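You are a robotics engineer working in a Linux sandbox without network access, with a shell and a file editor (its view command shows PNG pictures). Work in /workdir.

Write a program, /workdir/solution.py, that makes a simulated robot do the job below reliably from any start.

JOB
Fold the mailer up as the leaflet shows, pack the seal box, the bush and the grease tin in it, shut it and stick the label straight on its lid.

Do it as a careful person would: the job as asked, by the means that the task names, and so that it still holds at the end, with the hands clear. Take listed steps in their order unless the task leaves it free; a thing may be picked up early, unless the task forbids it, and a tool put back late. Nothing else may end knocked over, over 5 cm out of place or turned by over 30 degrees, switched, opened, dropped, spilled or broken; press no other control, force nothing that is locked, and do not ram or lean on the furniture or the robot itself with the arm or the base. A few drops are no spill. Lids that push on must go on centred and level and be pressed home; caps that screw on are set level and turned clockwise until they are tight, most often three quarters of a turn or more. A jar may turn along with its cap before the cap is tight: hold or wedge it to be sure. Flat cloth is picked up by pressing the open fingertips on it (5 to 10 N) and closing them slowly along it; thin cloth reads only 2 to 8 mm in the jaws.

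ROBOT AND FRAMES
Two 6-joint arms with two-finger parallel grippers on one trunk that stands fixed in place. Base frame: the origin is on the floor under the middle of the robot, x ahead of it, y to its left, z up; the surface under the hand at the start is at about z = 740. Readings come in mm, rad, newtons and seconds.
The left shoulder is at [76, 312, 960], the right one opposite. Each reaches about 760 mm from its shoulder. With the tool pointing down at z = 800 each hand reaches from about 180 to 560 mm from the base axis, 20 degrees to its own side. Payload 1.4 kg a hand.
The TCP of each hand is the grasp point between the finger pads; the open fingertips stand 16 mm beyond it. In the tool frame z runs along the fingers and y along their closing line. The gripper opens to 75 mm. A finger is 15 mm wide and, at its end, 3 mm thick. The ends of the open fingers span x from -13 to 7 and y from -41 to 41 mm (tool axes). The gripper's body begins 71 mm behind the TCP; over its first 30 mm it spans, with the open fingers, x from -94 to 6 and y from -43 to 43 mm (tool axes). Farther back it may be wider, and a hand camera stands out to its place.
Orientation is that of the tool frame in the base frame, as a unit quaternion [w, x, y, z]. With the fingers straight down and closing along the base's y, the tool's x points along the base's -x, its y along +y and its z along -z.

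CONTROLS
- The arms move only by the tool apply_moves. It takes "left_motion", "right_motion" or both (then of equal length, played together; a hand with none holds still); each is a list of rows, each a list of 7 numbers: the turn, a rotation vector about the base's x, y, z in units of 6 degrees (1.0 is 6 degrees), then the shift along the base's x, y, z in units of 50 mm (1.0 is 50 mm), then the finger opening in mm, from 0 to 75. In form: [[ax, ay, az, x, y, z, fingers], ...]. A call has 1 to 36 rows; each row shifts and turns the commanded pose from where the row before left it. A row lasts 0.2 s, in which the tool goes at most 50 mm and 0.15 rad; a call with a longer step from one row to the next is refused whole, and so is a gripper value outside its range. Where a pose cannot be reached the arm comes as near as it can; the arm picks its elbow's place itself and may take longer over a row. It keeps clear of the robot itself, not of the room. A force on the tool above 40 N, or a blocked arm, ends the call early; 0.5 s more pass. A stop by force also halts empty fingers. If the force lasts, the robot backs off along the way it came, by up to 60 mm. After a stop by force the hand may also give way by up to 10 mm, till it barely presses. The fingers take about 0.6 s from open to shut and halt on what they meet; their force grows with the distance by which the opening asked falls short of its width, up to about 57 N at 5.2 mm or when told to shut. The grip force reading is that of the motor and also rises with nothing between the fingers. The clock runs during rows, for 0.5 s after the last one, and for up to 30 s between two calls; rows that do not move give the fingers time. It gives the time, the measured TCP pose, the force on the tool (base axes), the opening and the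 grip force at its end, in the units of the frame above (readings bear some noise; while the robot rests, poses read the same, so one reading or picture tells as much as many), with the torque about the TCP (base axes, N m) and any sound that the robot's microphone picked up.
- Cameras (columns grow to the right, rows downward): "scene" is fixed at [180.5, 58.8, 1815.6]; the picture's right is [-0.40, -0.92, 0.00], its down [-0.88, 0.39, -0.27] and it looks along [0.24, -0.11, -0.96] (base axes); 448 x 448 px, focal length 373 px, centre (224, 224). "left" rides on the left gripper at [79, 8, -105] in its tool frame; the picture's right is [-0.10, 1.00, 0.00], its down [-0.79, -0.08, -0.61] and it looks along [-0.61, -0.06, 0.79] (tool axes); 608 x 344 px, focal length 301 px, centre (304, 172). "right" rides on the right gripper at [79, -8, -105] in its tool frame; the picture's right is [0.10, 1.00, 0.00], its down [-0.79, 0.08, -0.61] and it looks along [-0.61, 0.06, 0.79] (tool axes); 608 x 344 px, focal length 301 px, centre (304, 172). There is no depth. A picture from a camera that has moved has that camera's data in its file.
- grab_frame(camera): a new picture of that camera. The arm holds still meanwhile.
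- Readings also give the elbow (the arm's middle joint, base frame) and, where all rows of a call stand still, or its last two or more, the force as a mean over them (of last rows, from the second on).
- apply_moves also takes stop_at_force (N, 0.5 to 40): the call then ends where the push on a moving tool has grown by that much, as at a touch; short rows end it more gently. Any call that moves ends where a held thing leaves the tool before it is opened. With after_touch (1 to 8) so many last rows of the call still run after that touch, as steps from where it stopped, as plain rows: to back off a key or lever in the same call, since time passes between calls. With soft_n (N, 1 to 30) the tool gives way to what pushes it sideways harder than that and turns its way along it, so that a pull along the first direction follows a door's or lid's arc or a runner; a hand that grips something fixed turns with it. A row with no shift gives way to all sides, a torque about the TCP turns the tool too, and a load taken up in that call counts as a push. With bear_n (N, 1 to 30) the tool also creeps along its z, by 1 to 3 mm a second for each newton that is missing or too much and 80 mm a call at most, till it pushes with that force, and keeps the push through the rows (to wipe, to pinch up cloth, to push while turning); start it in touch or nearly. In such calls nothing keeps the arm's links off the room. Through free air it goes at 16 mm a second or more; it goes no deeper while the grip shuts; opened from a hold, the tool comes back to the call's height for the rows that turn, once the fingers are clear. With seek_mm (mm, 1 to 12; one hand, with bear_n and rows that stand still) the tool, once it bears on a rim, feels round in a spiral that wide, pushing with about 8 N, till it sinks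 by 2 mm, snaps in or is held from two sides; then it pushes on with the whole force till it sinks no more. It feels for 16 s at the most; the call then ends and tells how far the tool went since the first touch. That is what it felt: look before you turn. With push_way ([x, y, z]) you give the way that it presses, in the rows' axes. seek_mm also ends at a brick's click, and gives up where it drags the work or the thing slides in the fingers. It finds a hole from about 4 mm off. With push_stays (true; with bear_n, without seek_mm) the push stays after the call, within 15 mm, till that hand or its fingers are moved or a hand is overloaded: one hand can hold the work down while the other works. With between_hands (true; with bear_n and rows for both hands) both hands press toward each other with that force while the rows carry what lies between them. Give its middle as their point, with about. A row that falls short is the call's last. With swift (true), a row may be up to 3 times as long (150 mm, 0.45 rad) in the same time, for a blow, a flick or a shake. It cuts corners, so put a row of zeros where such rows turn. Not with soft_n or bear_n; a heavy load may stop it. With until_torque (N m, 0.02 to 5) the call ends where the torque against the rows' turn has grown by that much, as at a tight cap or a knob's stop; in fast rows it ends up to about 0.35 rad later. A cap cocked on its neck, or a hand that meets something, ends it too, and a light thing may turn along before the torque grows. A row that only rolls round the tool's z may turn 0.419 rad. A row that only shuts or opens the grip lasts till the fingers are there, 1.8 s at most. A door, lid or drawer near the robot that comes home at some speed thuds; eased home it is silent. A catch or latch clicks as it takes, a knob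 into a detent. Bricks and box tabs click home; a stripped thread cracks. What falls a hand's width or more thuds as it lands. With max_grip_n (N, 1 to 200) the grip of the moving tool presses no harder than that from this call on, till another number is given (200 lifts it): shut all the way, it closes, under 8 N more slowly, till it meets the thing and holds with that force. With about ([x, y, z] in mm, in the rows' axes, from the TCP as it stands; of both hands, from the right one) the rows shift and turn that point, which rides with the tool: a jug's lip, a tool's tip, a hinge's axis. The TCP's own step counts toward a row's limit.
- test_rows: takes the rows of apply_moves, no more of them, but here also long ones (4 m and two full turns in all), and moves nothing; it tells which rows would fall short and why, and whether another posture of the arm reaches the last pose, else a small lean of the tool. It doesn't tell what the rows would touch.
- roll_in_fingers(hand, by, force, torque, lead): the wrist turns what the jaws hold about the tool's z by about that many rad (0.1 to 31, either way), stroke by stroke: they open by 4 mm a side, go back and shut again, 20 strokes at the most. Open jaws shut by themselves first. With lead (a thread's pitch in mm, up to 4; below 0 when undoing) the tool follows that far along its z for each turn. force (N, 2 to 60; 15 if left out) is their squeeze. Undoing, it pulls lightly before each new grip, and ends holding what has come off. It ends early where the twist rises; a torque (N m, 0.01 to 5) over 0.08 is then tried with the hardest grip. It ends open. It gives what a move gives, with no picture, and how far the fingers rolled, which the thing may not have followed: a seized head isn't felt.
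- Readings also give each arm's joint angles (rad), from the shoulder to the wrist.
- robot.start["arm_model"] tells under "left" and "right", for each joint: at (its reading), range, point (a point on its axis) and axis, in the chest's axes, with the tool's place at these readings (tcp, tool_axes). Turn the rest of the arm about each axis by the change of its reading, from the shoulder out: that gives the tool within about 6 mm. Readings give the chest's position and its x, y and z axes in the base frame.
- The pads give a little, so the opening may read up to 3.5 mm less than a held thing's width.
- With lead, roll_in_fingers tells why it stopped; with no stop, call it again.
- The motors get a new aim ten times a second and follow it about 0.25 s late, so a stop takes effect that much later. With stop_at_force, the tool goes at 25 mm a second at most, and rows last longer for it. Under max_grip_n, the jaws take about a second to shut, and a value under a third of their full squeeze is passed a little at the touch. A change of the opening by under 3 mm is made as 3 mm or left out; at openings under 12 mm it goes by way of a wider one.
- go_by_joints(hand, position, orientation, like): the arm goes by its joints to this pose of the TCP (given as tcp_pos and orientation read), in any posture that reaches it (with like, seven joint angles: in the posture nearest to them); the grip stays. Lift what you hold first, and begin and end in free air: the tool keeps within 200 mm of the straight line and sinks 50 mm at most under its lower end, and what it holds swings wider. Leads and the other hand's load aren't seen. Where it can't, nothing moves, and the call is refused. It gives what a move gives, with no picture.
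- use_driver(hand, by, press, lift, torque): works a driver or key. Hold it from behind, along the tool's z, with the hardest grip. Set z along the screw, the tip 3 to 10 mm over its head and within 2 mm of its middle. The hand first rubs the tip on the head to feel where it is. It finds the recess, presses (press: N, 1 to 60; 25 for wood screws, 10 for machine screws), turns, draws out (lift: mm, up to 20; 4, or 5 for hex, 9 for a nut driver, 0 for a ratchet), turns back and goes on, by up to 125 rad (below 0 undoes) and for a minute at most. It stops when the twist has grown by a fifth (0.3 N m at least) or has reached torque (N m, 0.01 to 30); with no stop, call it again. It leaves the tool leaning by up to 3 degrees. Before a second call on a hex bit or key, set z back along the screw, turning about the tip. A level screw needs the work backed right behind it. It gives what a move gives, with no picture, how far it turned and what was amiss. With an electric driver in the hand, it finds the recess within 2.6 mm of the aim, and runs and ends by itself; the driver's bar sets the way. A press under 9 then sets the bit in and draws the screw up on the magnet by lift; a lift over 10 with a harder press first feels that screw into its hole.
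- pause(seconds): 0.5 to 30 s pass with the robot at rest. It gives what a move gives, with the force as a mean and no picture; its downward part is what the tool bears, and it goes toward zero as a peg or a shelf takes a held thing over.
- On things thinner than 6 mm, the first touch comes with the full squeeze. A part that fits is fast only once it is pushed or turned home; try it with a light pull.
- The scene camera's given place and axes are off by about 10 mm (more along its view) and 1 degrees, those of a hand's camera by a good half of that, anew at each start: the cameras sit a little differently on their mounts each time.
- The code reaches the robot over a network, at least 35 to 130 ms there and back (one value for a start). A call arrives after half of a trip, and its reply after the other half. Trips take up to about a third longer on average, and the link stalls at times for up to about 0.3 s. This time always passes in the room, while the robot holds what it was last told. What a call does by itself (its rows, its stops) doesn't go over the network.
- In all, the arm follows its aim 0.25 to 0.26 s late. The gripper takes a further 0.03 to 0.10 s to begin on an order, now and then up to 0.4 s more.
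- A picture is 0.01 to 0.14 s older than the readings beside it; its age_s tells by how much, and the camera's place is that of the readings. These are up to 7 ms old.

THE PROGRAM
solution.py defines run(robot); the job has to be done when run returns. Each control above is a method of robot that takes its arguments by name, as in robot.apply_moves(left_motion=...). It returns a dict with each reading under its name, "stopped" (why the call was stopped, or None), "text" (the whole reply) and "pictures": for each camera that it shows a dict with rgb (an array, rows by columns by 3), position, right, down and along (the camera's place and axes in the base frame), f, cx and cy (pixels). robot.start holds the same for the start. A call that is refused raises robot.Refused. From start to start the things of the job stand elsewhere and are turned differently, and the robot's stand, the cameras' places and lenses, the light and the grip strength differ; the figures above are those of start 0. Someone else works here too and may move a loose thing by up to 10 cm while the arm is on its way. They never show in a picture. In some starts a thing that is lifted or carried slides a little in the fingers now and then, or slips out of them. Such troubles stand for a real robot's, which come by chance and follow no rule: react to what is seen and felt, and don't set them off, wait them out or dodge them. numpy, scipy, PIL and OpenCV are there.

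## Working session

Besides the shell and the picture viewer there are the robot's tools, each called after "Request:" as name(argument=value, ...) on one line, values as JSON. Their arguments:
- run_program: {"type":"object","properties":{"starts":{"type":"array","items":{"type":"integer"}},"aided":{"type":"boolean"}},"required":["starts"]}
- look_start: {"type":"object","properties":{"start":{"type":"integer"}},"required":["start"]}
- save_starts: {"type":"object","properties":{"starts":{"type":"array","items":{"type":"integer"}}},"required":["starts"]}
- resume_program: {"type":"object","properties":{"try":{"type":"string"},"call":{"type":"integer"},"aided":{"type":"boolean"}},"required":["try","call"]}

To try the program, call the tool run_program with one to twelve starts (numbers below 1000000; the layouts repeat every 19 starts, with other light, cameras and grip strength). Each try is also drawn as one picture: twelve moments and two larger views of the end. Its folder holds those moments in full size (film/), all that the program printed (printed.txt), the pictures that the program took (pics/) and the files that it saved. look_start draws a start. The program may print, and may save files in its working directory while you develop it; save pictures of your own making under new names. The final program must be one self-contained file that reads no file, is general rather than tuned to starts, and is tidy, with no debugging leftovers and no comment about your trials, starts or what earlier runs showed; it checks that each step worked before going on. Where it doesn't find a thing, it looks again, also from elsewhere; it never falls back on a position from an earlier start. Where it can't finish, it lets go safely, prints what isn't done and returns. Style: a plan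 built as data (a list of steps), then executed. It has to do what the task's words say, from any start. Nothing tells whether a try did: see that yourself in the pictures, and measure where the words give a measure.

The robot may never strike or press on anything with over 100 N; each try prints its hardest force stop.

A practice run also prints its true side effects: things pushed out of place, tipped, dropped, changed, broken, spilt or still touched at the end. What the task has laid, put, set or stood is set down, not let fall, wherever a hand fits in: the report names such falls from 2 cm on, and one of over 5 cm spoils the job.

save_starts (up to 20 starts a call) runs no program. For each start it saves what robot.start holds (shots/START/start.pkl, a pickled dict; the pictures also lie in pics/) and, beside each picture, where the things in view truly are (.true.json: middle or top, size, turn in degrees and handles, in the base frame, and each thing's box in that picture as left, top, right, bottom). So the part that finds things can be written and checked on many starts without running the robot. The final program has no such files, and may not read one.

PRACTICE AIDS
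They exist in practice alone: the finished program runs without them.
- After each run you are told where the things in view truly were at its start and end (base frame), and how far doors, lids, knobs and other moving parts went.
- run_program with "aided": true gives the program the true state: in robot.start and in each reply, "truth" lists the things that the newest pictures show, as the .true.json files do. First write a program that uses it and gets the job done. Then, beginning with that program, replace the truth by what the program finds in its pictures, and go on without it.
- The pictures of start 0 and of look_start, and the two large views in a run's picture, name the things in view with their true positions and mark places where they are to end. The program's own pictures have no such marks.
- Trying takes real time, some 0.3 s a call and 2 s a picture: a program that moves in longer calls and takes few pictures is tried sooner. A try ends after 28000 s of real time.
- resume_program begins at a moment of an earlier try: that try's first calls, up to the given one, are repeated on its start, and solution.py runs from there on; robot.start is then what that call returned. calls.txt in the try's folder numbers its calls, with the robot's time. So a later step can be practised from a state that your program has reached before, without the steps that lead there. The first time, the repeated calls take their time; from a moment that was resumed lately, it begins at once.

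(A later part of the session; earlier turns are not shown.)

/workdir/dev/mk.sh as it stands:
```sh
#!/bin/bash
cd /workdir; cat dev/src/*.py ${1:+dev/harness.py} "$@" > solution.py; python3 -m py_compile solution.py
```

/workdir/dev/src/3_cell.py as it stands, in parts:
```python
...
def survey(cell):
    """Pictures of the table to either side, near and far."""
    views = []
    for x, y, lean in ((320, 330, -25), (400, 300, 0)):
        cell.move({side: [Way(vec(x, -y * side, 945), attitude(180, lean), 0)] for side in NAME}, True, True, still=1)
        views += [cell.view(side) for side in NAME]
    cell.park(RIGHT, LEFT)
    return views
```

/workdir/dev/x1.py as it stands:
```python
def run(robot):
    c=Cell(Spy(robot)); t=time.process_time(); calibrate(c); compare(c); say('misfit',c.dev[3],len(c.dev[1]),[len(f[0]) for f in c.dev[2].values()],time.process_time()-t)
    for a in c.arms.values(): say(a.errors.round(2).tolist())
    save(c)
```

```bash
cd /workdir; sed -i 's/for x, y, lean in ((320, 330, -25), (400, 300, 0)):/for x, y, z, lean in ((250, 330, 900, -18), (390, 300, 940, 0)):/; s/vec(x, -y \* side, 945)/vec(x, -y * side, z)/' dev/src/3_cell.py; dev/mk.sh dev/x1.py; time python3 dev/fake.py 'range(0,19,3)' | grep -v '^\[' | cut -c1-150
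```

```text
-- 0
misfit 0.0 16 [0, 0] 1.31052357
== call 43 t=61 
-- 3
misfit 0.0 16 [0, 0] 1.6468071789999998
== call 43 t=60 
-- 6
misfit 0.0 16 [0, 0] 1.6629672800000002
== call 43 t=58 
-- 9
misfit 0.0 16 [0, 0] 1.3443121190000005
== call 43 t=63 
-- 12
misfit 0.0 16 [0, 0] 1.3611787799999995
== call 43 t=62 
-- 15
misfit 0.0 16 [0, 0] 1.3085476389999995
== call 43 t=61 
-- 18
misfit 0.0 16 [0, 0] 1.2992276899999986
== call 44 t=65 
dry ok
real	0m10.839s
user	0m10.575s
sys	0m0.112s
```

Request:
run_program(starts=[5,7,11], aided=true)

```text
start 5: the program ran to its end; ended at 71 s after 43 calls; force stops 0; side effects: none; picture: runs/029_start5/film.png
truly, at the start (base frame, mm): mailer middle [440.0, -51.0, 741.0], turned -91.0 degrees; seal box middle [476.0, 268.0, 748.0], turned -32.0 degrees; mailer inside top [444.0, -51.0, 743.0], turned -91.0 degrees; bush middle [608.0, 206.0, 749.0], turned 171.0 degrees; grease tin middle [608.0, 294.0, 749.0], turned -75.0 degrees; label middle [626.0, -426.0, 815.0], turned -94.0 degrees; mailer front wall middle [357.0, -50.0, 741.0], turned to 0.0 degrees (shut 90.0, open 0.0); mailer right front ear middle [357.0, -161.0, 741.0], turned to -0.0 degrees (shut 90.0, open 0.0); mailer left front ear middle [359.0, 61.0, 741.0], turned to -0.0 degrees (shut 90.0, open 0.0); mailer right outer wall middle [439.0, -171.0, 741.0], turned to -0.0 degrees (shut 90.0, open 0.0); mailer right wall top middle [438.0, -204.0, 741.0], turned to 0.0 degrees (shut 90.0, open 0.0); mailer left outer wall middle [441.0, 70.0, 741.0], turned to -0.0 degrees (shut 90.0, open 0.0); mailer right inner wall middle [438.0, -236.0, 741.0], turned to 0.0 degrees (shut 90.0, open 0.0); mailer left wall top middle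 [442.0, 103.0, 741.0], turned to 0.0 degrees (shut 90.0, open 0.0); mailer back wall middle [524.0, -51.0, 741.0], turned to -0.0 degrees (shut 90.0, open 0.0); mailer right back ear middle [521.0, -163.0, 741.0], turned to 0.0 degrees (shut 90.0, open 0.0)
truly, at the end (base frame, mm): mailer middle [440.0, -51.0, 741.0], turned -91.0 degrees; seal box middle [476.0, 268.0, 748.0], turned -32.0 degrees; mailer inside top [444.0, -51.0, 743.0], turned -91.0 degrees; bush middle [608.0, 206.0, 749.0], turned 171.0 degrees; grease tin middle [608.0, 294.0, 749.0], turned -75.0 degrees; label middle [626.0, -426.0, 815.0], turned -94.0 degrees; mailer right inner wall middle [438.0, -236.0, 741.0], turned to 0.0 degrees (shut 90.0, open 0.0); mailer right wall top middle [438.0, -204.0, 741.0], turned to 0.0 degrees (shut 90.0, open 0.0); mailer right front ear middle [357.0, -161.0, 741.0], turned to -0.0 degrees (shut 90.0, open 0.0); mailer right outer wall middle [439.0, -171.0, 741.0], turned to -0.0 degrees (shut 90.0, open 0.0); mailer left inner wall middle [442.0, 135.0, 741.0], turned to 0.0 degrees (shut 90.0, open 0.0); mailer right back ear middle [521.0, -163.0, 741.0], turned to 0.0 degrees (shut 90.0, open 0.0); mailer left wall top middle [442.0, 103.0, 741.0], turned to 0.0 degrees (shut 90.0, open 0.0); mailer left front ear middle [359.0, 61.0, 741.0], turned to -0.0 degrees (shut 90.0, open 0.0); mailer front wall middle [357.0, -50.0, 741.0], turned to 0.0 degrees (shut 90.0, open 0.0); mailer left outer wall middle [441.0, 70.0, 741.0], turned to -0.0 degrees (shut 90.0, open 0.0)
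truly, parts that move: mailer front wall turns from 90 (shut) to 0 (open) degrees: 0 at the start, 0 to 0 on the way, 0 at the end; mailer right front ear turns from 90 (shut) to 0 (open) degrees: -0 at the start, -0 to -0 on the way, -0 at the end; mailer left front ear turns from 90 (shut) to 0 (open) degrees: -0 at the start, -0 to -0 on the way, -0 at the end; mailer right outer wall turns from 90 (shut) to 0 (open) degrees: -0 at the start, -0 to -0 on the way, -0 at the end; mailer right wall top turns from 90 (shut) to 0 (open) degrees: 0 at the start, 0 to 0 on the way, 0 at the end; mailer left outer wall turns from 90 (shut) to 0 (open) degrees: -0 at the start, -0 to -0 on the way, -0 at the end; mailer right inner wall turns from 90 (shut) to 0 (open) degrees: 0 at the start, 0 to 0 on the way, 0 at the end; mailer left wall top turns from 90 (shut) to 0 (open) degrees: 0 at the start, 0 to 0 on the way, 0 at the end

start 7: the program ran to its end; ended at 69 s after 43 calls; force stops 0; side effects: none; picture: runs/029_start7/film.png
truly, at the start (base frame, mm): mailer middle [326.0, 69.0, 741.0], turned -79.0 degrees; seal box middle [505.0, 410.0, 748.0], turned -81.0 degrees; mailer inside top [329.0, 70.0, 743.0], turned -79.0 degrees; bush middle [534.0, 494.0, 749.0], turned 18.0 degrees; grease tin middle [247.0, 401.0, 749.0], turned -107.0 degrees; label middle [462.0, -152.0, 815.0], turned -78.0 degrees; mailer front wall middle [244.0, 52.0, 741.0], turned to 0.0 degrees (shut 90.0, open 0.0); mailer right front ear middle [267.0, -56.0, 741.0], turned to -0.0 degrees (shut 90.0, open 0.0); mailer right outer wall middle [350.0, -49.0, 741.0], turned to -0.0 degrees (shut 90.0, open 0.0); mailer left inner wall middle [289.0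, 251.0, 741.0], turned to 0.0 degrees (shut 90.0, open 0.0); mailer left front ear middle [223.0, 161.0, 741.0], turned to -0.0 degrees (shut 90.0, open 0.0); mailer right wall top middle [356.0, -81.0, 741.0], turned to 0.0 degrees (shut 90.0, open 0.0); mailer back wall middle [408.0, 86.0, 741.0], turned to -0.0 degrees (shut 90.0, open 0.0); mailer left outer wall middle [302.0, 187.0, 741.0], turned to -0.0 degrees (shut 90.0, open 0.0); mailer left wall top middle [295.0, 219.0, 741.0], turned to 0.0 degrees (shut 90.0, open 0.0); mailer right back ear middle [428.0, -24.0, 741.0], turned to 0.0 degrees (shut 90.0, open 0.0)
truly, at the end (base frame, mm): mailer middle [326.0, 69.0, 741.0], turned -79.0 degrees; mailer inside top [329.0, 70.0, 743.0], turned -79.0 degrees; bush middle [534.0, 494.0, 749.0], turned 18.0 degrees; grease tin middle [247.0, 401.0, 749.0], turned -107.0 degrees; label middle [462.0, -152.0, 815.0], turned -78.0 degrees; mailer left inner wall middle [289.0, 251.0, 741.0], turned to 0.0 degrees (shut 90.0, open 0.0); mailer left wall top middle [295.0, 219.0, 741.0], turned to 0.0 degrees (shut 90.0, open 0.0); mailer left outer wall middle [302.0, 187.0, 741.0], turned to -0.0 degrees (shut 90.0, open 0.0); mailer left back ear middle [384.0, 194.0, 741.0], turned to 0.0 degrees (shut 90.0, open 0.0); mailer left front ear middle [223.0, 161.0, 741.0], turned to -0.0 degrees (shut 90.0, open 0.0); mailer left lid wing middle [468.0, 201.0, 741.0], turned to 0.0 degrees (shut 90.0, open 0.0); mailer right inner wall middle [363.0, -113.0, 741.0], turned to 0.0 degrees (shut 90.0, open 0.0); label feeder middle [500.0, -144.0, 777.0], turned -78.0 degrees; mailer right wall top middle [356.0, -81.0, 741.0], turned to 0.0 degrees (shut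 90.0, open 0.0); mailer back wall middle [408.0, 86.0, 741.0], turned to -0.0 degrees (shut 90.0, open 0.0); mailer right front ear middle [267.0, -56.0, 741.0], turned to -0.0 degrees (shut 90.0, open 0.0)
truly, parts that move: mailer front wall turns from 90 (shut) to 0 (open) degrees: 0 at the start, 0 to 0 on the way, 0 at the end; mailer right front ear turns from 90 (shut) to 0 (open) degrees: -0 at the start, -0 to -0 on the way, -0 at the end; mailer right outer wall turns from 90 (shut) to 0 (open) degrees: -0 at the start, -0 to -0 on the way, -0 at the end; mailer left inner wall turns from 90 (shut) to 0 (open) degrees: 0 at the start, 0 to 0 on the way, 0 at the end; mailer left front ear turns from 90 (shut) to 0 (open) degrees: -0 at the start, -0 to -0 on the way, -0 at the end; mailer right wall top turns from 90 (shut) to 0 (open) degrees: 0 at the start, 0 to 0 on the way, 0 at the end; mailer back wall turns from 90 (shut) to 0 (open) degrees: -0 at the start, -0 to -0 on the way, -0 at the end; mailer left outer wall turns from 90 (shut) to 0 (open) degrees: -0 at the start, -0 to -0 on the way, -0 at the end

start 11: the program ran to its end; ended at 69 s after 43 calls; force stops 0; side effects: none; picture: runs/029_start11/film.png
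truly, at the start (base frame, mm): mailer middle [315.0, -137.0, 741.0], turned -127.0 degrees; seal box middle [242.0, 83.0, 748.0], turned -127.0 degrees; mailer inside top [319.0, -140.0, 743.0], turned -127.0 degrees; bush middle [480.0, 334.0, 749.0], turned -163.0 degrees; grease tin middle [254.0, 175.0, 749.0], turned 35.0 degrees; label middle [412.0, -445.0, 815.0], turned -55.0 degrees; mailer left front ear middle [317.0, 1.0, 741.0], turned to -0.0 degrees (shut 90.0, open 0.0); mailer right outer wall middle [242.0, -233.0, 741.0], turned to -0.0 degrees (shut 90.0, open 0.0); mailer right wall top middle [223.0, -259.0, 741.0], turned to 0.0 degrees (shut 90.0, open 0.0); mailer right back ear middle [314.0, -275.0, 741.0], turned to 0.0 degrees (shut 90.0, open 0.0); mailer right front ear middle [183.0, -176.0, 741.0], turned to -0.0 degrees (shut 90.0, open 0.0); mailer back wall middle [382.0, -188.0, 741.0], turned to -0.0 degrees (shut 90.0, open 0.0); mailer front wall middle [249.0, -87.0, 741.0], turned to 0.0 degrees (shut 90.0, open 0.0); mailer right inner wall middle [203.0, -285.0, 741.0], turned to 0.0 degrees (shut 90.0, open 0.0); mailer left outer wall middle [388.0, -41.0, 741.0], turned to -0.0 degrees (shut 90.0, open 0.0); mailer left wall top middle [408.0, -15.0, 741.0], turned to 0.0 degrees (shut 90.0, open 0.0)
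truly, at the end (base frame, mm): mailer middle [315.0, -137.0, 741.0], turned -127.0 degrees; seal box middle [242.0, 83.0, 748.0], turned -127.0 degrees; mailer inside top [319.0, -140.0, 743.0], turned -127.0 degrees; bush middle [480.0, 334.0, 749.0], turned -163.0 degrees; grease tin middle [254.0, 175.0, 749.0], turned 35.0 degrees; label middle [412.0, -445.0, 815.0], turned -55.0 degrees; mailer right back ear middle [314.0, -275.0, 741.0], turned to 0.0 degrees (shut 90.0, open 0.0); label feeder middle [443.0, -423.0, 777.0], turned -55.0 degrees; mailer right lid wing middle [386.0, -318.0, 741.0], turned to 0.0 degrees (shut 90.0, open 0.0); mailer right inner wall middle [203.0, -285.0, 741.0], turned to 0.0 degrees (shut 90.0, open 0.0); mailer right wall top middle [223.0, -259.0, 741.0], turned to 0.0 degrees (shut 90.0, open 0.0); mailer right outer wall middle [242.0, -233.0, 741.0], turned to -0.0 degrees (shut 90.0, open 0.0); mailer lid middle [447.0, -237.0, 741.0], turned to -0.0 degrees (shut 90.0, open 0.0); mailer back wall middle [382.0, -188.0, 741.0], turned to -0.0 degrees (shut 90.0, open 0.0); mailer right front ear middle [183.0, -176.0, 741.0], turned to -0.0 degrees (shut 90.0, open 0.0); mailer tuck flap middle [509.0, -285.0, 741.0], turned to -0.0 degrees (shut 90.0, open 0.0)
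truly, parts that move: mailer left front ear turns from 90 (shut) to 0 (open) degrees: -0 at the start, -0 to -0 on the way, -0 at the end; mailer right outer wall turns from 90 (shut) to 0 (open) degrees: -0 at the start, -0 to -0 on the way, -0 at the end; mailer right wall top turns from 90 (shut) to 0 (open) degrees: 0 at the start, 0 to 0 on the way, 0 at the end; mailer right back ear turns from 90 (shut) to 0 (open) degrees: 0 at the start, 0 to 0 on the way, 0 at the end; mailer right front ear turns from 90 (shut) to 0 (open) degrees: -0 at the start, -0 to -0 on the way, -0 at the end; mailer back wall turns from 90 (shut) to 0 (open) degrees: -0 at the start, -0 to -0 on the way, -0 at the end; mailer front wall turns from 90 (shut) to 0 (open) degrees: 0 at the start, 0 to 0 on the way, 0 at the end; mailer right inner wall turns from 90 (shut) to 0 (open) degrees: 0 at the start, 0 to 0 on the way, 0 at the end
```

```bash
cd /workdir; for r in $(ls -d runs/* | tail -3); do echo $r; cat $r/log.txt; done
```

```text
runs/029_start11
   pose [ 311.5 -139.8 -127.5] -truth [-3.5 -2.8 -0.5] {}
misfit 1.222210409698087 16 [28, 28] 7.700261006999999
[-0.39, -0.2, -0.56, 0.99, -0.34, -0.94, 0.0, 0.02, 0.18, 0.55, 0.33, -0.0, -2.75, 1.36, 4.86, -0.16, -0.18, 0.06]
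[0.11, -0.4, -0.39, -0.14, -1.22, 2.9, 0.0, 0.06, 0.16, 0.63, 0.6, -0.0, 8.57, 2.13, 1.26, 0.27, -0.72, -0.02]
== call 43 t=69 
runs/029_start5
   pose [433.8 -49.9 -90.5] -truth [-6.2  1.1  0.5] {}
misfit 1.1868583208013783 16 [28, 28] 7.259278357
[0.87, -0.22, -0.5, 0.96, -2.62, 0.48, 0.0, 0.03, 0.15, 0.62, 0.4, 0.0, -0.33, -5.66, 8.37, -0.12, 0.04, -0.53]
[-0.57, -0.21, -0.3, 1.09, 1.07, 3.58, 0.0, 0.02, 0.14, 0.45, 0.54, 0.0, -2.89, 4.88, -6.23, 0.01, -0.09, 0.42]
== call 43 t=71 
runs/029_start7
   pose [333.4  68.5 -78.8] -truth [ 7.4 -0.5  0.2] {}
misfit 1.257857424916008 16 [28, 28] 7.378784909
[-0.5, 0.25, -1.06, -0.72, -0.29, 1.27, -0.0, 0.0, 0.18, 0.57, 0.84, -0.0, 5.32, -4.13, 3.93, 0.0, 0.37, -0.26]
[-0.81, -0.27, -0.53, -1.47, 2.17, -0.97, -0.0, 0.03, 0.04, 0.7, 0.26, 0.0, -0.21, -2.25, 5.8, -0.13, 0.31, -0.01]
== call 43 t=68 
```

```bash
cd /workdir; ls; ls dev dev/src runs | head -100; wc -l dev/src/*.py; cat dev/src/1_arm.py
```

```text
__pycache__
dev
pics
runs
shots
solution.py
start0
tmp
dev:
L.py
ba.py
base.py
colfit.py
dry.py
e1.py
e10.py
e11.py
e12.py
e2.py
e3.py
e4.py
e5.py
e6.py
e7.py
e8.py
e9.py
err.py
err2.py
fake.py
fing.py
harness.py
kin.py
kin0.py
last.sh
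lib.py
mk.sh
ops.py
reach.py
rect.py
rect2.py
rig.py
sheet.py
src
stiff.py
t1.py
tips.py
top.py
x1.py
zoom.py

dev/src:
1_arm.py
2_see.py
3_cell.py

runs:
002_start0
003_start0
004_start0
004_start18
005_start15
006_start15
007_start15
008_start15
009_start5
010_start5
011_start5
012_start5
013_start5
014_start5
015_start5
016_start5
017_start5
018_start5
019_start5
020_start5
021_start5
022_start5
023_start5
024_start5
025_start5
026_start5
027_start5
028_start5
029_start11
029_start5
029_start7
  249 dev/src/1_arm.py
  321 dev/src/2_see.py
  181 dev/src/3_cell.py
  751 total
"""Fold a roll-end mailer, pack three parts in it, shut it and label it.

Lengths are in mm, forces in N and angles in degrees, but for the arms' joints (rad).
The mailer's own frame has its origin under the middle of its floor, u to the right,
v toward the lid and z up. Moves are written for its right side and mirrored for the left.
"""
from collections import namedtuple
from itertools import product

import cv2
import numpy as np
from scipy.ndimage import map_coordinates
from scipy.optimize import least_squares
from scipy.spatial.transform import Rotation

TABLE = 740.0
RIGHT, LEFT = 1, -1
NAME = {RIGHT: "right", LEFT: "left"}


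class Trouble(Exception):
    """A step did not go as it should."""


# ---------------------------------------------------------------- geometry

def vec(*values):
    return np.array(values, float)


UP = vec(0, 0, 1)


def sind(angle):
    return np.sin(np.radians(angle))


def cosd(angle):
    return np.cos(np.radians(angle))


def rx(angle):
    c, s = cosd(angle), sind(angle)
    return np.array([[1, 0, 0], [0, c, -s], [0, s, c]])


def ry(angle):
    c, s = cosd(angle), sind(angle)
    return np.array([[c, 0, s], [0, 1, 0], [-s, 0, c]])


def rz(angle):
    c, s = cosd(angle), sind(angle)
    return np.array([[c, -s, 0], [s, c, 0], [0, 0, 1]])


def rotation(vector):
    return Rotation.from_rotvec(vector, degrees=True).as_matrix()


def turn_of(matrix):
    return Rotation.from_matrix(matrix).as_rotvec(degrees=True)


def norm(vectors):
    return np.linalg.norm(vectors, axis=-1)


def unit(vectors):
    return vectors / (norm(vectors)[..., None] + 1e-9)


def wrap(angle, period=360):
    return (angle + period / 2) % period - period / 2


def attitude(head, lean=0, tilt=0):
    """Tool axes, fingers down, with the camera's side facing the heading `head`.

    `lean` moves the wrist toward that heading, `tilt` to the right of it, where the tool's +y is.
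    """
    return rz(head) @ ry(lean) @ rx(tilt) @ np.diag([1.0, -1, -1])


# ---------------------------------------------------------------- arms

# A waypoint: the point between the fingertips, the tool's axes, the opening,
# the wrench that the tool is to exert there, and the mm per row on the way to it.
Way = namedtuple("Way", "tip axes grip load pace", defaults=(np.zeros(6), 40))

TIP = vec(0, 0, 16)
FLANGE = vec(166.3, 0, -44)
TOOL_ON_FLANGE = np.array([[0, 0, 1.0], [0, 1, 0], [-1, 0, 0]])
JOINT_RANGE = np.array([[-2.58, 2.58], [-1.535, 2.059], [-1.30, 1.483],
                        [-1.535, 1.535], [-1.535, 1.535], [-2.059, 2.059]])
JOINT_STIFFNESS = vec(80, 60, 60, 12, 12, 10)
JOINT_LAG = np.radians([0.1, 0.3, 0.17, 0.3, 0.3, 0.2])
LINK_WEIGHTS = vec(1.5, 1, 0.45, 0.4, 0.7) * 9.81e-3
# Errors of an arm: joint offsets, sag per N m, and the camera's shift and turn on its mount.
ERROR_MEAN = np.r_[np.zeros(6), 0, 0.05, 0.17, 0.8, 0.5, 0, np.zeros(6)]
ERROR_SPREAD = np.r_[1.5, 1.5, 2, 3, 2, 2, 0.01, 0.08, 0.12, 0.3, 0.3, 0.01, 6, 5, 6, 0.6, 0.6, 0.6]
# Cross-sections of a finger from its end to its root: z, least x, thickness.
FINGER = [(16, -7, 3), (-10, -27, 8), (-71, -75, 25)]


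def block(xs, ys, zs):
    return np.array(list(product(xs, ys, zs)), float)


def hand_parts(grip):
    """Corners of the hand's convex parts in tool axes, from the point between the fingertips."""
    sections = [block((x, 7), (grip / 2, grip / 2 + thick), (z,)) for z, x, thick in FINGER]
    finger = [np.r_[a, b] for a, b in zip(sections, sections[1:])]
    parts = finger + [part * (1, -1, 1) for part in finger]
    parts += [block((-94, 6), (-43, 43), (-71, -105)), block((-80, -8), (-36, 36), (-105, -200)),
              block((62, 98), (-22, 22), (-100, -135))]
    return [part - TIP for part in parts]


def joint_margin(joints):
    return min((joints - JOINT_RANGE[:, 0]).min(), (JOINT_RANGE[:, 1] - joints).min())


class Arm:
    """One arm: its kinematics, its calibrated errors and what it was last told."""

    def __init__(self, side, start):
        self.side, self.name = side, NAME[side]
        self.shoulder = vec(60, -300 * side, 960)
        self.errors = ERROR_MEAN.copy()
        self.read(start)
        self.restart()
        picture = start["pictures"][self.name]
        tcp, axes = self.sent
        self.camera_place = axes.T @ (picture["position"] - tcp)
        self.camera_axes = rotation(turn_of(axes.T @ np.c_[picture["right"], picture["down"], picture["along"]]))

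    def chain(self, joints):
        """The TCP, the tool's axes, and a point and the direction of each joint's axis."""
        offsets = [(0, 0, 0), (20, 0, 0), (0, 0, 264), (245, 0, 60), (74, 0, 0), (0, 0, 0)]
        point, axes, points, directions = self.shoulder, np.eye(3), [], []
        for offset, axis, angle in zip(offsets, (2, 1, 1, 1, 2, 0), np.degrees(joints)):
            point = point + axes @ offset
            points.append(point)
            directions.append(axes[:, axis])
            axes = axes @ (rx, ry, rz)[axis](angle)
        return point + axes @ FLANGE, axes @ TOOL_ON_FLANGE, np.array(points), np.array(directions)

    def inverse(self, tcp, axes):
        flange = axes @ TOOL_ON_FLANGE.T
        wrist = tcp - flange @ FLANGE - self.shoulder
        swing = np.arctan2(wrist[1], wrist[0])
        local = rz(-np.degrees(swing)) @ flange
        pitch = np.arctan2(-local[2, 0], local[0, 0])
        out, up = np.hypot(*wrist[:2]) - 20 - 74 * np.cos(pitch), wrist[2] + 74 * np.sin(pitch)
        forearm = np.hypot(245, 60)
        bend = np.arccos(np.clip((out ** 2 + up ** 2 - 264 ** 2 - forearm ** 2) / (2 * 264 * forearm), -1, 1))
        shoulder = np.arctan2(out, up) - np.arctan2(forearm * np.sin(bend), 264 + forearm * np.cos(bend))
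        elbow = bend - np.arctan2(245, 60)
        return vec(swing, shoulder, elbow, pitch - shoulder - elbow,
                   np.arcsin(np.clip(local[1, 0], -1, 1)), np.arctan2(-local[1, 2], local[1, 1]))

    def gravity(self, joints):
        _, axes, points, directions = self.chain(joints)
        centres = np.r_[(points[1:4] + points[2:5]) / 2, points[4] + np.outer((20, 75), axes[:, 2])]
        arms = np.array([LINK_WEIGHTS[j - 1:] @ (centres[j - 1:] - points[j]) for j in range(1, 6)])
        return np.r_[0, arms[:, 0] * directions[1:, 1] - arms[:, 1] * directions[1:, 0]]

    def deflection(self, torques, errors):
        return np.radians(errors[:6] + errors[6:12] * torques)

    def joints_for(self, tip, axes):
        """The joint readings at which the fingertips truly have this pose."""
        true = joints = self.inverse(tip - axes @ TIP, axes)
        for _ in range(2):
            joints = true - self.deflection(self.gravity(joints), self.errors)
        return joints

    def pose(self, joints=None):
        """Where the fingertips truly are at these joint readings (default: the present ones)."""
        joints = self.joints if joints is None else joints
        tcp, axes = self.chain(joints + self.deflection(self.gravity(joints), self.errors))[:2]
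        return tcp + axes @ TIP, axes

    def camera(self, joints, torques, errors):
        tcp, axes = self.chain(joints + self.deflection(torques, errors))[:2]
        place, camera_axes = self.mount(errors)
        return tcp + axes @ place, axes @ camera_axes

    def mount(self, errors):
        return self.camera_place + errors[12:15], self.camera_axes @ rotation(errors[15:18])

    def read(self, reply):
        q, s = reply[self.name + "_joint angles"], self.side
        rough = vec(s * q[0], q[1], q[3] - np.pi / 2, q[4], s * (np.pi / 2 - q[5]), s * q[6])
        self.joints = self.inverse(vec(*reply[self.name + "_tcp_pos"]), self.chain(rough)[1])
        self.width = reply[self.name + "_gripper_width"]
        self.force = vec(*reply[self.name + "_ft_force"])

    def restart(self):
        """Takes the measured pose as the commanded one, as the robot does after a stop."""
        self.aim, self.lag = self.joints, np.zeros(6)
        self.sent = self.chain(self.joints)[:2]
        self.goal = Way(*self.pose(), self.goal.grip if hasattr(self, "goal") else min(self.width, 75))

    def trim(self):
        """In free air: makes the next row correct most of what the arm fell short by."""
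        miss = self.aim - self.joints
        share = 1.0 if np.abs(miss).max() > 0.02 else 0.6
        self.sent = self.chain(self.aim + self.lag - share * miss)[:2]

    def sample(self, ways, by_joints=False):
        """The path through these waypoints as (joints, opening, wrench), one for each row."""
        samples, last, joints = [], self.goal, self.aim
        for way in ways:
            turn = turn_of(way.axes @ last.axes.T)
            end = self.joints_for(way.tip, way.axes)
            if by_joints:
                between = [self.chain(joints + (end - joints) * k)[:2] for k in np.linspace(0, 1, 9)]
                length = 8 * max(norm(b[0] - a[0]) for a, b in zip(between, between[1:]))
                angle = 8 * max(norm(turn_of(b[1] @ a[1].T)) for a, b in zip(between, between[1:]))
            else:
                length, angle = norm(way.tip - last.tip), norm(turn)
            count = int(np.ceil(max(1, length / way.pace, angle / min(6.5, way.pace / 3),
                                    norm((way.load - last.load)[:3]) / 3)))
            for k in np.arange(1, count + 1) / count:
                step = joints + (end - joints) * k if by_joints else self.joints_for(
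                    last.tip + (way.tip - last.tip) * k, rotation(turn * k) @ last.axes)
                samples.append((step, last.grip + (way.grip - last.grip) * k,
                                last.load + (way.load - last.load) * k))
            last, joints = way, end
        return samples

    def wind_up(self, joints, load):
        """How far the soft joints must be told to go on for the tool to exert this wrench."""
        tcp, axes, points, directions = self.chain(joints)
        levers = np.cross(directions, (tcp + axes @ TIP - points) / 1000)
        return np.c_[levers, directions] @ load / JOINT_STIFFNESS

    def row(self, joints, grip, load):
        self.lag = np.clip(self.lag + 2 * (joints - self.aim), -JOINT_LAG, JOINT_LAG)
        self.aim = joints
        tcp, axes = self.chain(joints + self.lag + self.wind_up(joints, load))[:2]
        turn, shift = turn_of(axes @ self.sent[1].T), tcp - self.sent[0]
        share = min(1, 8.5 / (norm(turn) + 1e-9), 49.5 / (norm(shift) + 1e-9))
        self.sent = self.sent[0] + shift * share, rotation(turn * share) @ self.sent[1]
        return [float(x) for x in (*(turn * share / 6), *(shift * share / 50), grip)]
```

```bash
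cd /workdir; cat dev/src/2_see.py
```

```text
# ---------------------------------------------------------------- pictures

def outward(project, points, tangents, normals):
    """Pixel positions of edge points and the unit normals there that point the way of `normals`."""
    pixels = project(points)
    across = unit((project(points + tangents) - pixels)[:, ::-1] * (1, -1))
    return pixels, across * np.sign(((project(points + normals) - pixels) * across).sum(1))[:, None]


def sample(image, pixels, order=1):
    return map_coordinates(image, [pixels[..., 1], pixels[..., 0]], order=order, cval=np.nan, output=float)


def find_edges(image, inside, pixels, normals, reach):
    """Seeks, within `reach` px along each normal, where `image` drops on leaving the mask `inside`.

    Returns the places and the drops as a share of the level within (nan where nothing is seen).
    """
    steps = np.arange(-reach - 3, reach + 3.1, 0.5)
    probes = pixels[:, None] + normals[:, None] * steps[:, None]
    level = sample(image, probes)
    drop = (level[:, 3:-9] - level[:, 9:-3]) / np.maximum(level[:, 1:-11], 20)
    drop *= sample(inside, probes[:, 1:-11], 0)
    merit = np.minimum(np.nan_to_num(drop), 1) + 0.05 * np.nan_to_num(drop) - 0.35 * np.abs(steps[6:-6]) / reach
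    rows, best = np.arange(len(pixels))[:, None], merit.argmax(1)[:, None]
    around = best + 6 + np.arange(-4, 4)
    slope = np.nan_to_num(level[rows, around] - level[rows, around + 1]).clip(0) + 1e-6
    offset = (slope * (steps[around] + 0.25)).sum(1) / slope.sum(1)
    return pixels + normals * offset[:, None], drop[rows, best][:, 0]


class View:
    """A picture, its camera's pose, and what the hands hide in it."""

    def __init__(self, picture, place, axes, hands):
        self.rgb, self.place, self.axes = picture["rgb"], place, axes
        self.focal, self.centre = picture["f"], vec(picture["cx"], picture["cy"]) - 0.5
        self.hidden = np.zeros(self.rgb.shape[:2], np.uint8)
        for corners in hands:
            between = (corners[:, None] + (corners - corners[:, None]) * np.linspace(0, 1, 6)[:, None, None, None])
            ahead = between[(between - place) @ axes[:, 2] > 15]
            if len(ahead) > 2:
                cv2.fillConvexPoly(self.hidden, cv2.convexHull(self.project(ahead).astype(np.int32)), 1)
        self.hidden = cv2.dilate(self.hidden, np.ones((13, 13), np.uint8)) > 0

    def project(self, points, place=None, axes=None):
        local = (points - (self.place if place is None else place)) @ (self.axes if axes is None else axes)
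        return local[..., :2] / np.maximum(local[..., 2:], 1) * self.focal + self.centre

    def rays(self, pixels):
        return unit(np.c_[(pixels - self.centre) / self.focal, np.ones(len(pixels))] @ self.axes.T)

    def on_plane(self, pixels, height):
        rays = self.rays(np.asarray(pixels, float).reshape(-1, 2))
        return self.place + rays * ((height - self.place[2]) / np.minimum(rays[:, 2:], -1e-3))

    def blueness(self):
        """How much blue exceeds red, and where the picture has the card's colour (nan if hidden)."""
        red, green, blue = np.moveaxis(self.rgb.astype(np.float32), 2, 0)
        excess = blue - red
        card = (excess > 0.2 * (blue + red) + 4) & (green - red > 0.2 * excess)
        return np.where(self.hidden, np.nan, excess), np.where(self.hidden, np.nan, card)


# ---------------------------------------------------------------- the mailer

CARD = 2.6
Panel = namedtuple("Panel", "parent hinge out corners")


def mailer_panels():
    """The blank's panels: what each hangs on, a point of its crease, the way out from it, its outline."""
    def both(half):
        return half + [(-u, v) for u, v in half[::-1]]

    def flip(corners, u_sign, v_sign=1):
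        return [(u * u_sign, v * v_sign) for u, v in corners][::u_sign * v_sign]

    def strip(u0, half0, u1, half1):
        return [(u0, -half0), (u1, -half1), (u1, half1), (u0, half0)]

    ear = [(87.3, 57), (130, 57.5), (136.6, 61), (136.6, 94.8), (111.7, 109), (87.3, 110.6)]
    wing = [(80, 114.5), (86.8, 116.7), (98.5, 122), (109, 131.3), (119, 143.8), (129.1, 159.8),
            (129.2, 193.8), (80, 211.1)]
    tuck = [(74.8, 218.3), (74.8, 249.4), (72.8, 257.6), (68.5, 264.1), (62.5, 268.7), (54.1, 270.9)]
    panels = {
        "floor": Panel(None, (0, 0), (0, 1), both([(90.8, -54), (90.8, 54)])),
        "front wall": Panel("floor", (0, -54), (0, -1),
                            both([(4, -102), (9, -106), (11, -112.5), (87.3, -112.5), (87.3, -54)])),
        "back wall": Panel("floor", (0, 54), (0, 1), both([(87.3, 54), (87.3, 113)])),
        "lid": Panel("back wall", (0, 113), (0, 1), both([(80, 113), (80, 218.3)])),
        "tuck flap": Panel("lid", (0, 218.3), (0, 1), both(tuck)),
    }
    for s, side in NAME.items():
        for name, parent, u, corners in (
                ("front ear", "front wall", 87.3, flip(ear, 1, -1)),
                ("back ear", "back wall", 87.3, ear),
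                ("lid wing", "lid", 80, wing),
                ("outer wall", "floor", 90.8, strip(90.8, 55.3, 150, 55.3)),
                ("wall top", side + " outer wall", 150, strip(150, 51.3, 156.6, 51)),
                ("inner wall", side + " wall top", 156.6, strip(156.6, 51, 212.4, 48.2))):
            panels[f"{side} {name}"] = Panel(parent, (s * u, 0), (s, 0), flip(corners, s))
    return panels


PANELS = mailer_panels()
RASTER_ORIGIN = vec(220, 120)


def blank_raster():
    """The flat blank at 1 px per mm, each panel filled with its number."""
    raster = np.full((400, 440), -1, np.int16)
    for number, panel in enumerate(PANELS.values()):
        cv2.fillPoly(raster, [np.round(panel.corners + RASTER_ORIGIN).astype(np.int32)], number)
    return raster


def blank_borders():
    """Points along the panels' borders: panel number, place, outward normal, and whether it is a cut."""
    rows = []
    for number, panel in enumerate(PANELS.values()):
        corners = np.array(panel.corners, float)
        for a, b in zip(corners, np.roll(corners, -1, 0)):
            along = unit(b - a)
            normal = vec(along[1], -along[0])
            for distance in np.arange(2.5, norm(b - a) - 2.4, 3.5):
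                point = a + along * distance
                column, line = np.round(point + 1.6 * normal + RASTER_ORIGIN).astype(int)
                rows.append((number, *point, 0, *normal, 0, RASTER[line, column] < 0))
    rows = np.array(rows)
    return rows[:, 0].astype(int), rows[:, 1:4], rows[:, 4:7], rows[:, 7] > 0


RASTER = blank_raster()
BORDER_PANEL, BORDER_POINT, BORDER_NORMAL, BORDER_CUT = blank_borders()


class Mailer:
    """The mailer's place on the table (x, y, turn) and the angle of each crease."""

    def __init__(self, place, folds=None):
        self.place = vec(*place)
        self.folds = dict(folds or dict.fromkeys(PANELS, 0.0))

    def changed(self, shift=0, folds=()):
        return Mailer(self.place + shift, {**self.folds, **dict(folds)})

    @property
    def origin(self):
        return vec(*self.place[:2], TABLE)

    @property
    def axes(self):
        return rz(self.place[2])

    def frames(self):
        """For each panel, the turn and shift that take its middle sheet from the blank to the room."""
        frames = {None: (self.axes, self.origin + UP * CARD / 2)}
        for name, panel in PANELS.items():
            axes, shift = frames[panel.parent]
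            (out_u, out_v), hinge = panel.out, vec(*panel.hinge, 0)
            fold = ry(-out_u * self.folds[name]) if out_u else rx(out_v * self.folds[name])
            frames[name] = axes @ fold, shift + axes @ (hinge - fold @ hinge)
        return (np.array([frames[name][k] for name in PANELS]) for k in (0, 1))

    def points(self, numbers, flat):
        axes, shifts = self.frames()
        return np.einsum("nij,nj->ni", axes[numbers], flat) + shifts[numbers]

    def surface(self, spacing):
        """Points spread over all panels."""
        lines, columns = np.nonzero(RASTER[::spacing, ::spacing] >= 0)
        flat = np.c_[np.c_[columns, lines] * spacing - RASTER_ORIGIN, np.zeros(len(lines))]
        return self.points(RASTER[lines * spacing, columns * spacing], flat)

    def depth(self, eye, rays):
        """How far each ray goes before it meets a panel."""
        axes, shifts = self.frames()
        eyes, local = np.einsum("pji,pj->pi", axes, eye - shifts), rays @ axes
        reach = -eyes[:, None, 2] / np.where(np.abs(local[..., 2]) < 1e-6, 1e-6, local[..., 2])
        spot = eyes[:, None, :2] + local[..., :2] * reach[..., None] + RASTER_ORIGIN
        spot = np.round(spot.clip(0, (439, 399))).astype(int)
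        met = (RASTER[spot[..., 1], spot[..., 0]] == np.arange(len(PANELS))[:, None]) & (reach > 0)
        return np.where(met, reach, np.inf).min(0)

    def edges(self, view, only=slice(None)):
        """The border points at which this view should show the card's colour end.

        Returns their panels, their places on the blank, their pixels and the outward normals there.
        """
        numbers, flat, cut = BORDER_PANEL[only], BORDER_POINT[only], BORDER_CUT[only]
        axes = next(self.frames())[numbers]
        faces = axes[:, :, 2]
        normals = np.einsum("nij,nj->ni", axes, BORDER_NORMAL[only])
        toward = view.place - self.points(numbers, flat)
        distance, facing = norm(toward), (unit(toward) * faces).sum(1)
        flat = flat + np.outer(np.sign(facing), UP * CARD / 2)
        points = self.points(numbers, flat)
        pixels, across = outward(view.project, points, np.cross(faces, normals), normals)
        seen = self.depth(view.place, unit(points - normals - view.place)) > distance - 3 - 3 / (abs(facing) + 0.01)
        alone = np.isinf(self.depth(view.place, view.rays(pixels + across * (2 + 3 * view.focal / distance)[:, None])))
        rim = cut & ((unit(toward) * normals).sum(1) * CARD * view.focal / distance > 1.2)
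        keep = seen & (alone | rim) & (abs(facing) > 0.15) & (toward @ view.axes[:, 2] < -30)
        return numbers[keep], flat[keep], pixels[keep], across[keep]


def match_edges(mailer, view, colours, reach, only=slice(None)):
    """Pairs the mailer's borders with edges in a view; also tells how many were looked for."""
    numbers, flat, pixels, across = mailer.edges(view, only)
    found, drop = find_edges(*colours, pixels, across, reach)
    good = np.nan_to_num(drop) > 0.55
    return (numbers[good], flat[good], found[good], across[good]), int(np.isfinite(drop).sum())


def support(mailer, views, colours, reach=3, only=slice(None)):
    """How many border points show an edge where they should, and how many could."""
    matches = [match_edges(mailer, view, colour, reach, only) for view, colour in zip(views, colours)]
    return sum(len(match[0]) for match, _ in matches), sum(count for _, count in matches)


def search_place(mailer, views, colours, span):
    """The place within `span` (x, y, turn) at which most of the mailer lies on the card's colour."""
    body = (mailer.surface(18) - mailer.origin) @ mailer.axes
    maps = [np.pad(np.nan_to_num(3 * card - 2), 1) for _, card in colours]
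    place = mailer.place
    for scale in (1, 0.2):
        dx, dy, turns = (np.linspace(-s, s, n) * scale for s, n in zip(span, (21, 21, 13)))
        shifts, scores = block(dx + place[0], dy + place[1], (TABLE,)), 0
        points = np.array([body @ rz(place[2] + turn).T + shifts[:, None] for turn in turns], np.float32)
        for view, merit in zip(views, maps):
            spot = (view.project(points) + 1.5).clip(0, np.array(merit.shape[::-1]) - 1).astype(int)
            scores = scores + merit[spot[..., 1], spot[..., 0]].sum(-1)
        turn, shift = np.unravel_index(np.argmax(scores), scores.shape)
        place = vec(*shifts[shift, :2], place[2] + turns[turn])
    return Mailer(place, mailer.folds)


def refine(mailer, views, colours, creases, reaches):
    """Fits the mailer's place and these creases to the edges in the views."""
    def changed(x):
        return mailer.changed(x[:3], ((name, mailer.folds[name] + d) for name, d in zip(creases, x[3:])))

    x = np.zeros(3 + len(creases))
    for reach in reaches:
        matches = [match_edges(changed(x), view, colour, reach)[0] for view, colour in zip(views, colours)]

        def misfit(x):
            trial = changed(x)
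            return np.concatenate([((view.project(trial.points(numbers, flat)) - found) * across).sum(1)
                                   for view, (numbers, flat, found, across) in zip(views, matches)] + [x * 0.2])

        x = least_squares(misfit, x, loss="cauchy", f_scale=max(reach / 4, 0.8), max_nfev=6).x
    return changed(x)


def carried_by(crease):
    """Picks the border points that turn with this crease."""
    family = [crease]
    for name, panel in PANELS.items():
        family += [name] * (panel.parent in family)
    return np.isin(BORDER_PANEL, [list(PANELS).index(name) for name in family])


def scan_creases(mailer, views, colours, ranges):
    """Tries each group of creases over its range and keeps the angle that the edges bear out best."""
    for creases, (low, high) in ranges.items():
        creases = (creases,) if isinstance(creases, str) else creases
        trials = [mailer.changed(folds=dict.fromkeys(creases, angle)) for angle in np.arange(low, high + 1, 2.0)]
        counts = np.array([support(trial, views, colours, 2, carried_by(creases[0])) for trial in trials])
        mailer = trials[np.argmax(np.convolve(counts @ (1, -0.35), (0.4, 1, 0.4), "same"))]
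    return mailer


def locate_camera(mailer, view):
    """The camera's pose from the blank's outline, with a weight matrix for it; None if it won't fit."""
    colours, place, axes, x = view.blueness(), view.place, view.axes, np.zeros(6)
    for reach in (36, 24, 14, 8, 4, 3):
        (numbers, flat, found, across), count = match_edges(mailer, view, colours, reach)
        if len(found) < 40:
            return None
        points = mailer.points(numbers, flat)

        def misfit(x):
            pixels = view.project(points, place + x[:3], rotation(x[3:] / 3.5) @ axes)
            return np.r_[((pixels - found) * across).sum(1), x * reach / 150]

        fit = least_squares(misfit, x, loss="cauchy", f_scale=reach / 5)
        x = fit.x
        view.place, view.axes = place + x[:3], rotation(x[3:] / 3.5) @ axes
    if np.median(np.abs(fit.fun[:-6])) > 0.45 or len(found) < 0.7 * count:
        return None
    spread = np.linalg.inv(fit.jac.T @ fit.jac) * 0.3 ** 2 + np.eye(6) * 0.6 ** 2
    return np.linalg.cholesky(np.linalg.inv(spread)).T


def locate_fingers(arm, views):
    """Points on the open fingertips' outline (tool axes), their pixels and the outline's normals."""
    tint = np.mean([np.abs(view.rgb[..., 2].astype(float) - view.rgb[..., 0]) for view in views], 0)
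    grey = np.median(tint[:110]) - tint
    inside = (grey > 0.5 * np.median(grey[230:270, 150:190])).astype(float)
    corners = np.array([(7, 7, -5), (7, 3, 16), (7, 0, 16), (-7, 0, 16), (-19, 0, 0)]) + (0, arm.width / 2, 0)
    rows = [(mirror * (a + (b - a) * k), mirror * unit(b - a), mirror * vec(*normal))
            for mirror in (vec(1, 1, 1), vec(1, -1, 1))
            for a, b, normal, shares in zip(corners, corners[1:], [(0, 1, 0), (0, 0, 1), (0, -1, 0), (0, -1, 0)],
                                            [np.linspace(0.1, 0.85, 6), (0.4, 0.5, 0.6), (0.3, 0.5, 0.7), (0.3, 0.6)])
            for k in shares]
    points, tangents, normals = map(np.array, zip(*rows))
    x = np.zeros(6)

    def project(points, x):
        return views[0].project(points, *arm.mount(np.r_[np.zeros(12), x * ERROR_SPREAD[12:]]))

    for reach in (28, 20, 12, 6, 3, 3):
        pixels, across = outward(lambda p: project(p, x), points, tangents, normals)
        found, drop = find_edges(grey, inside, pixels, across, reach)
        good = np.nan_to_num(drop) > 0.35
        x = least_squares(lambda x: np.r_[((project(points, x) - found) * across).sum(1)[good], x * 0.5],
                          x, loss="soft_l1", f_scale=reach / 4).x
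    return points[good], found[good], across[good]
```

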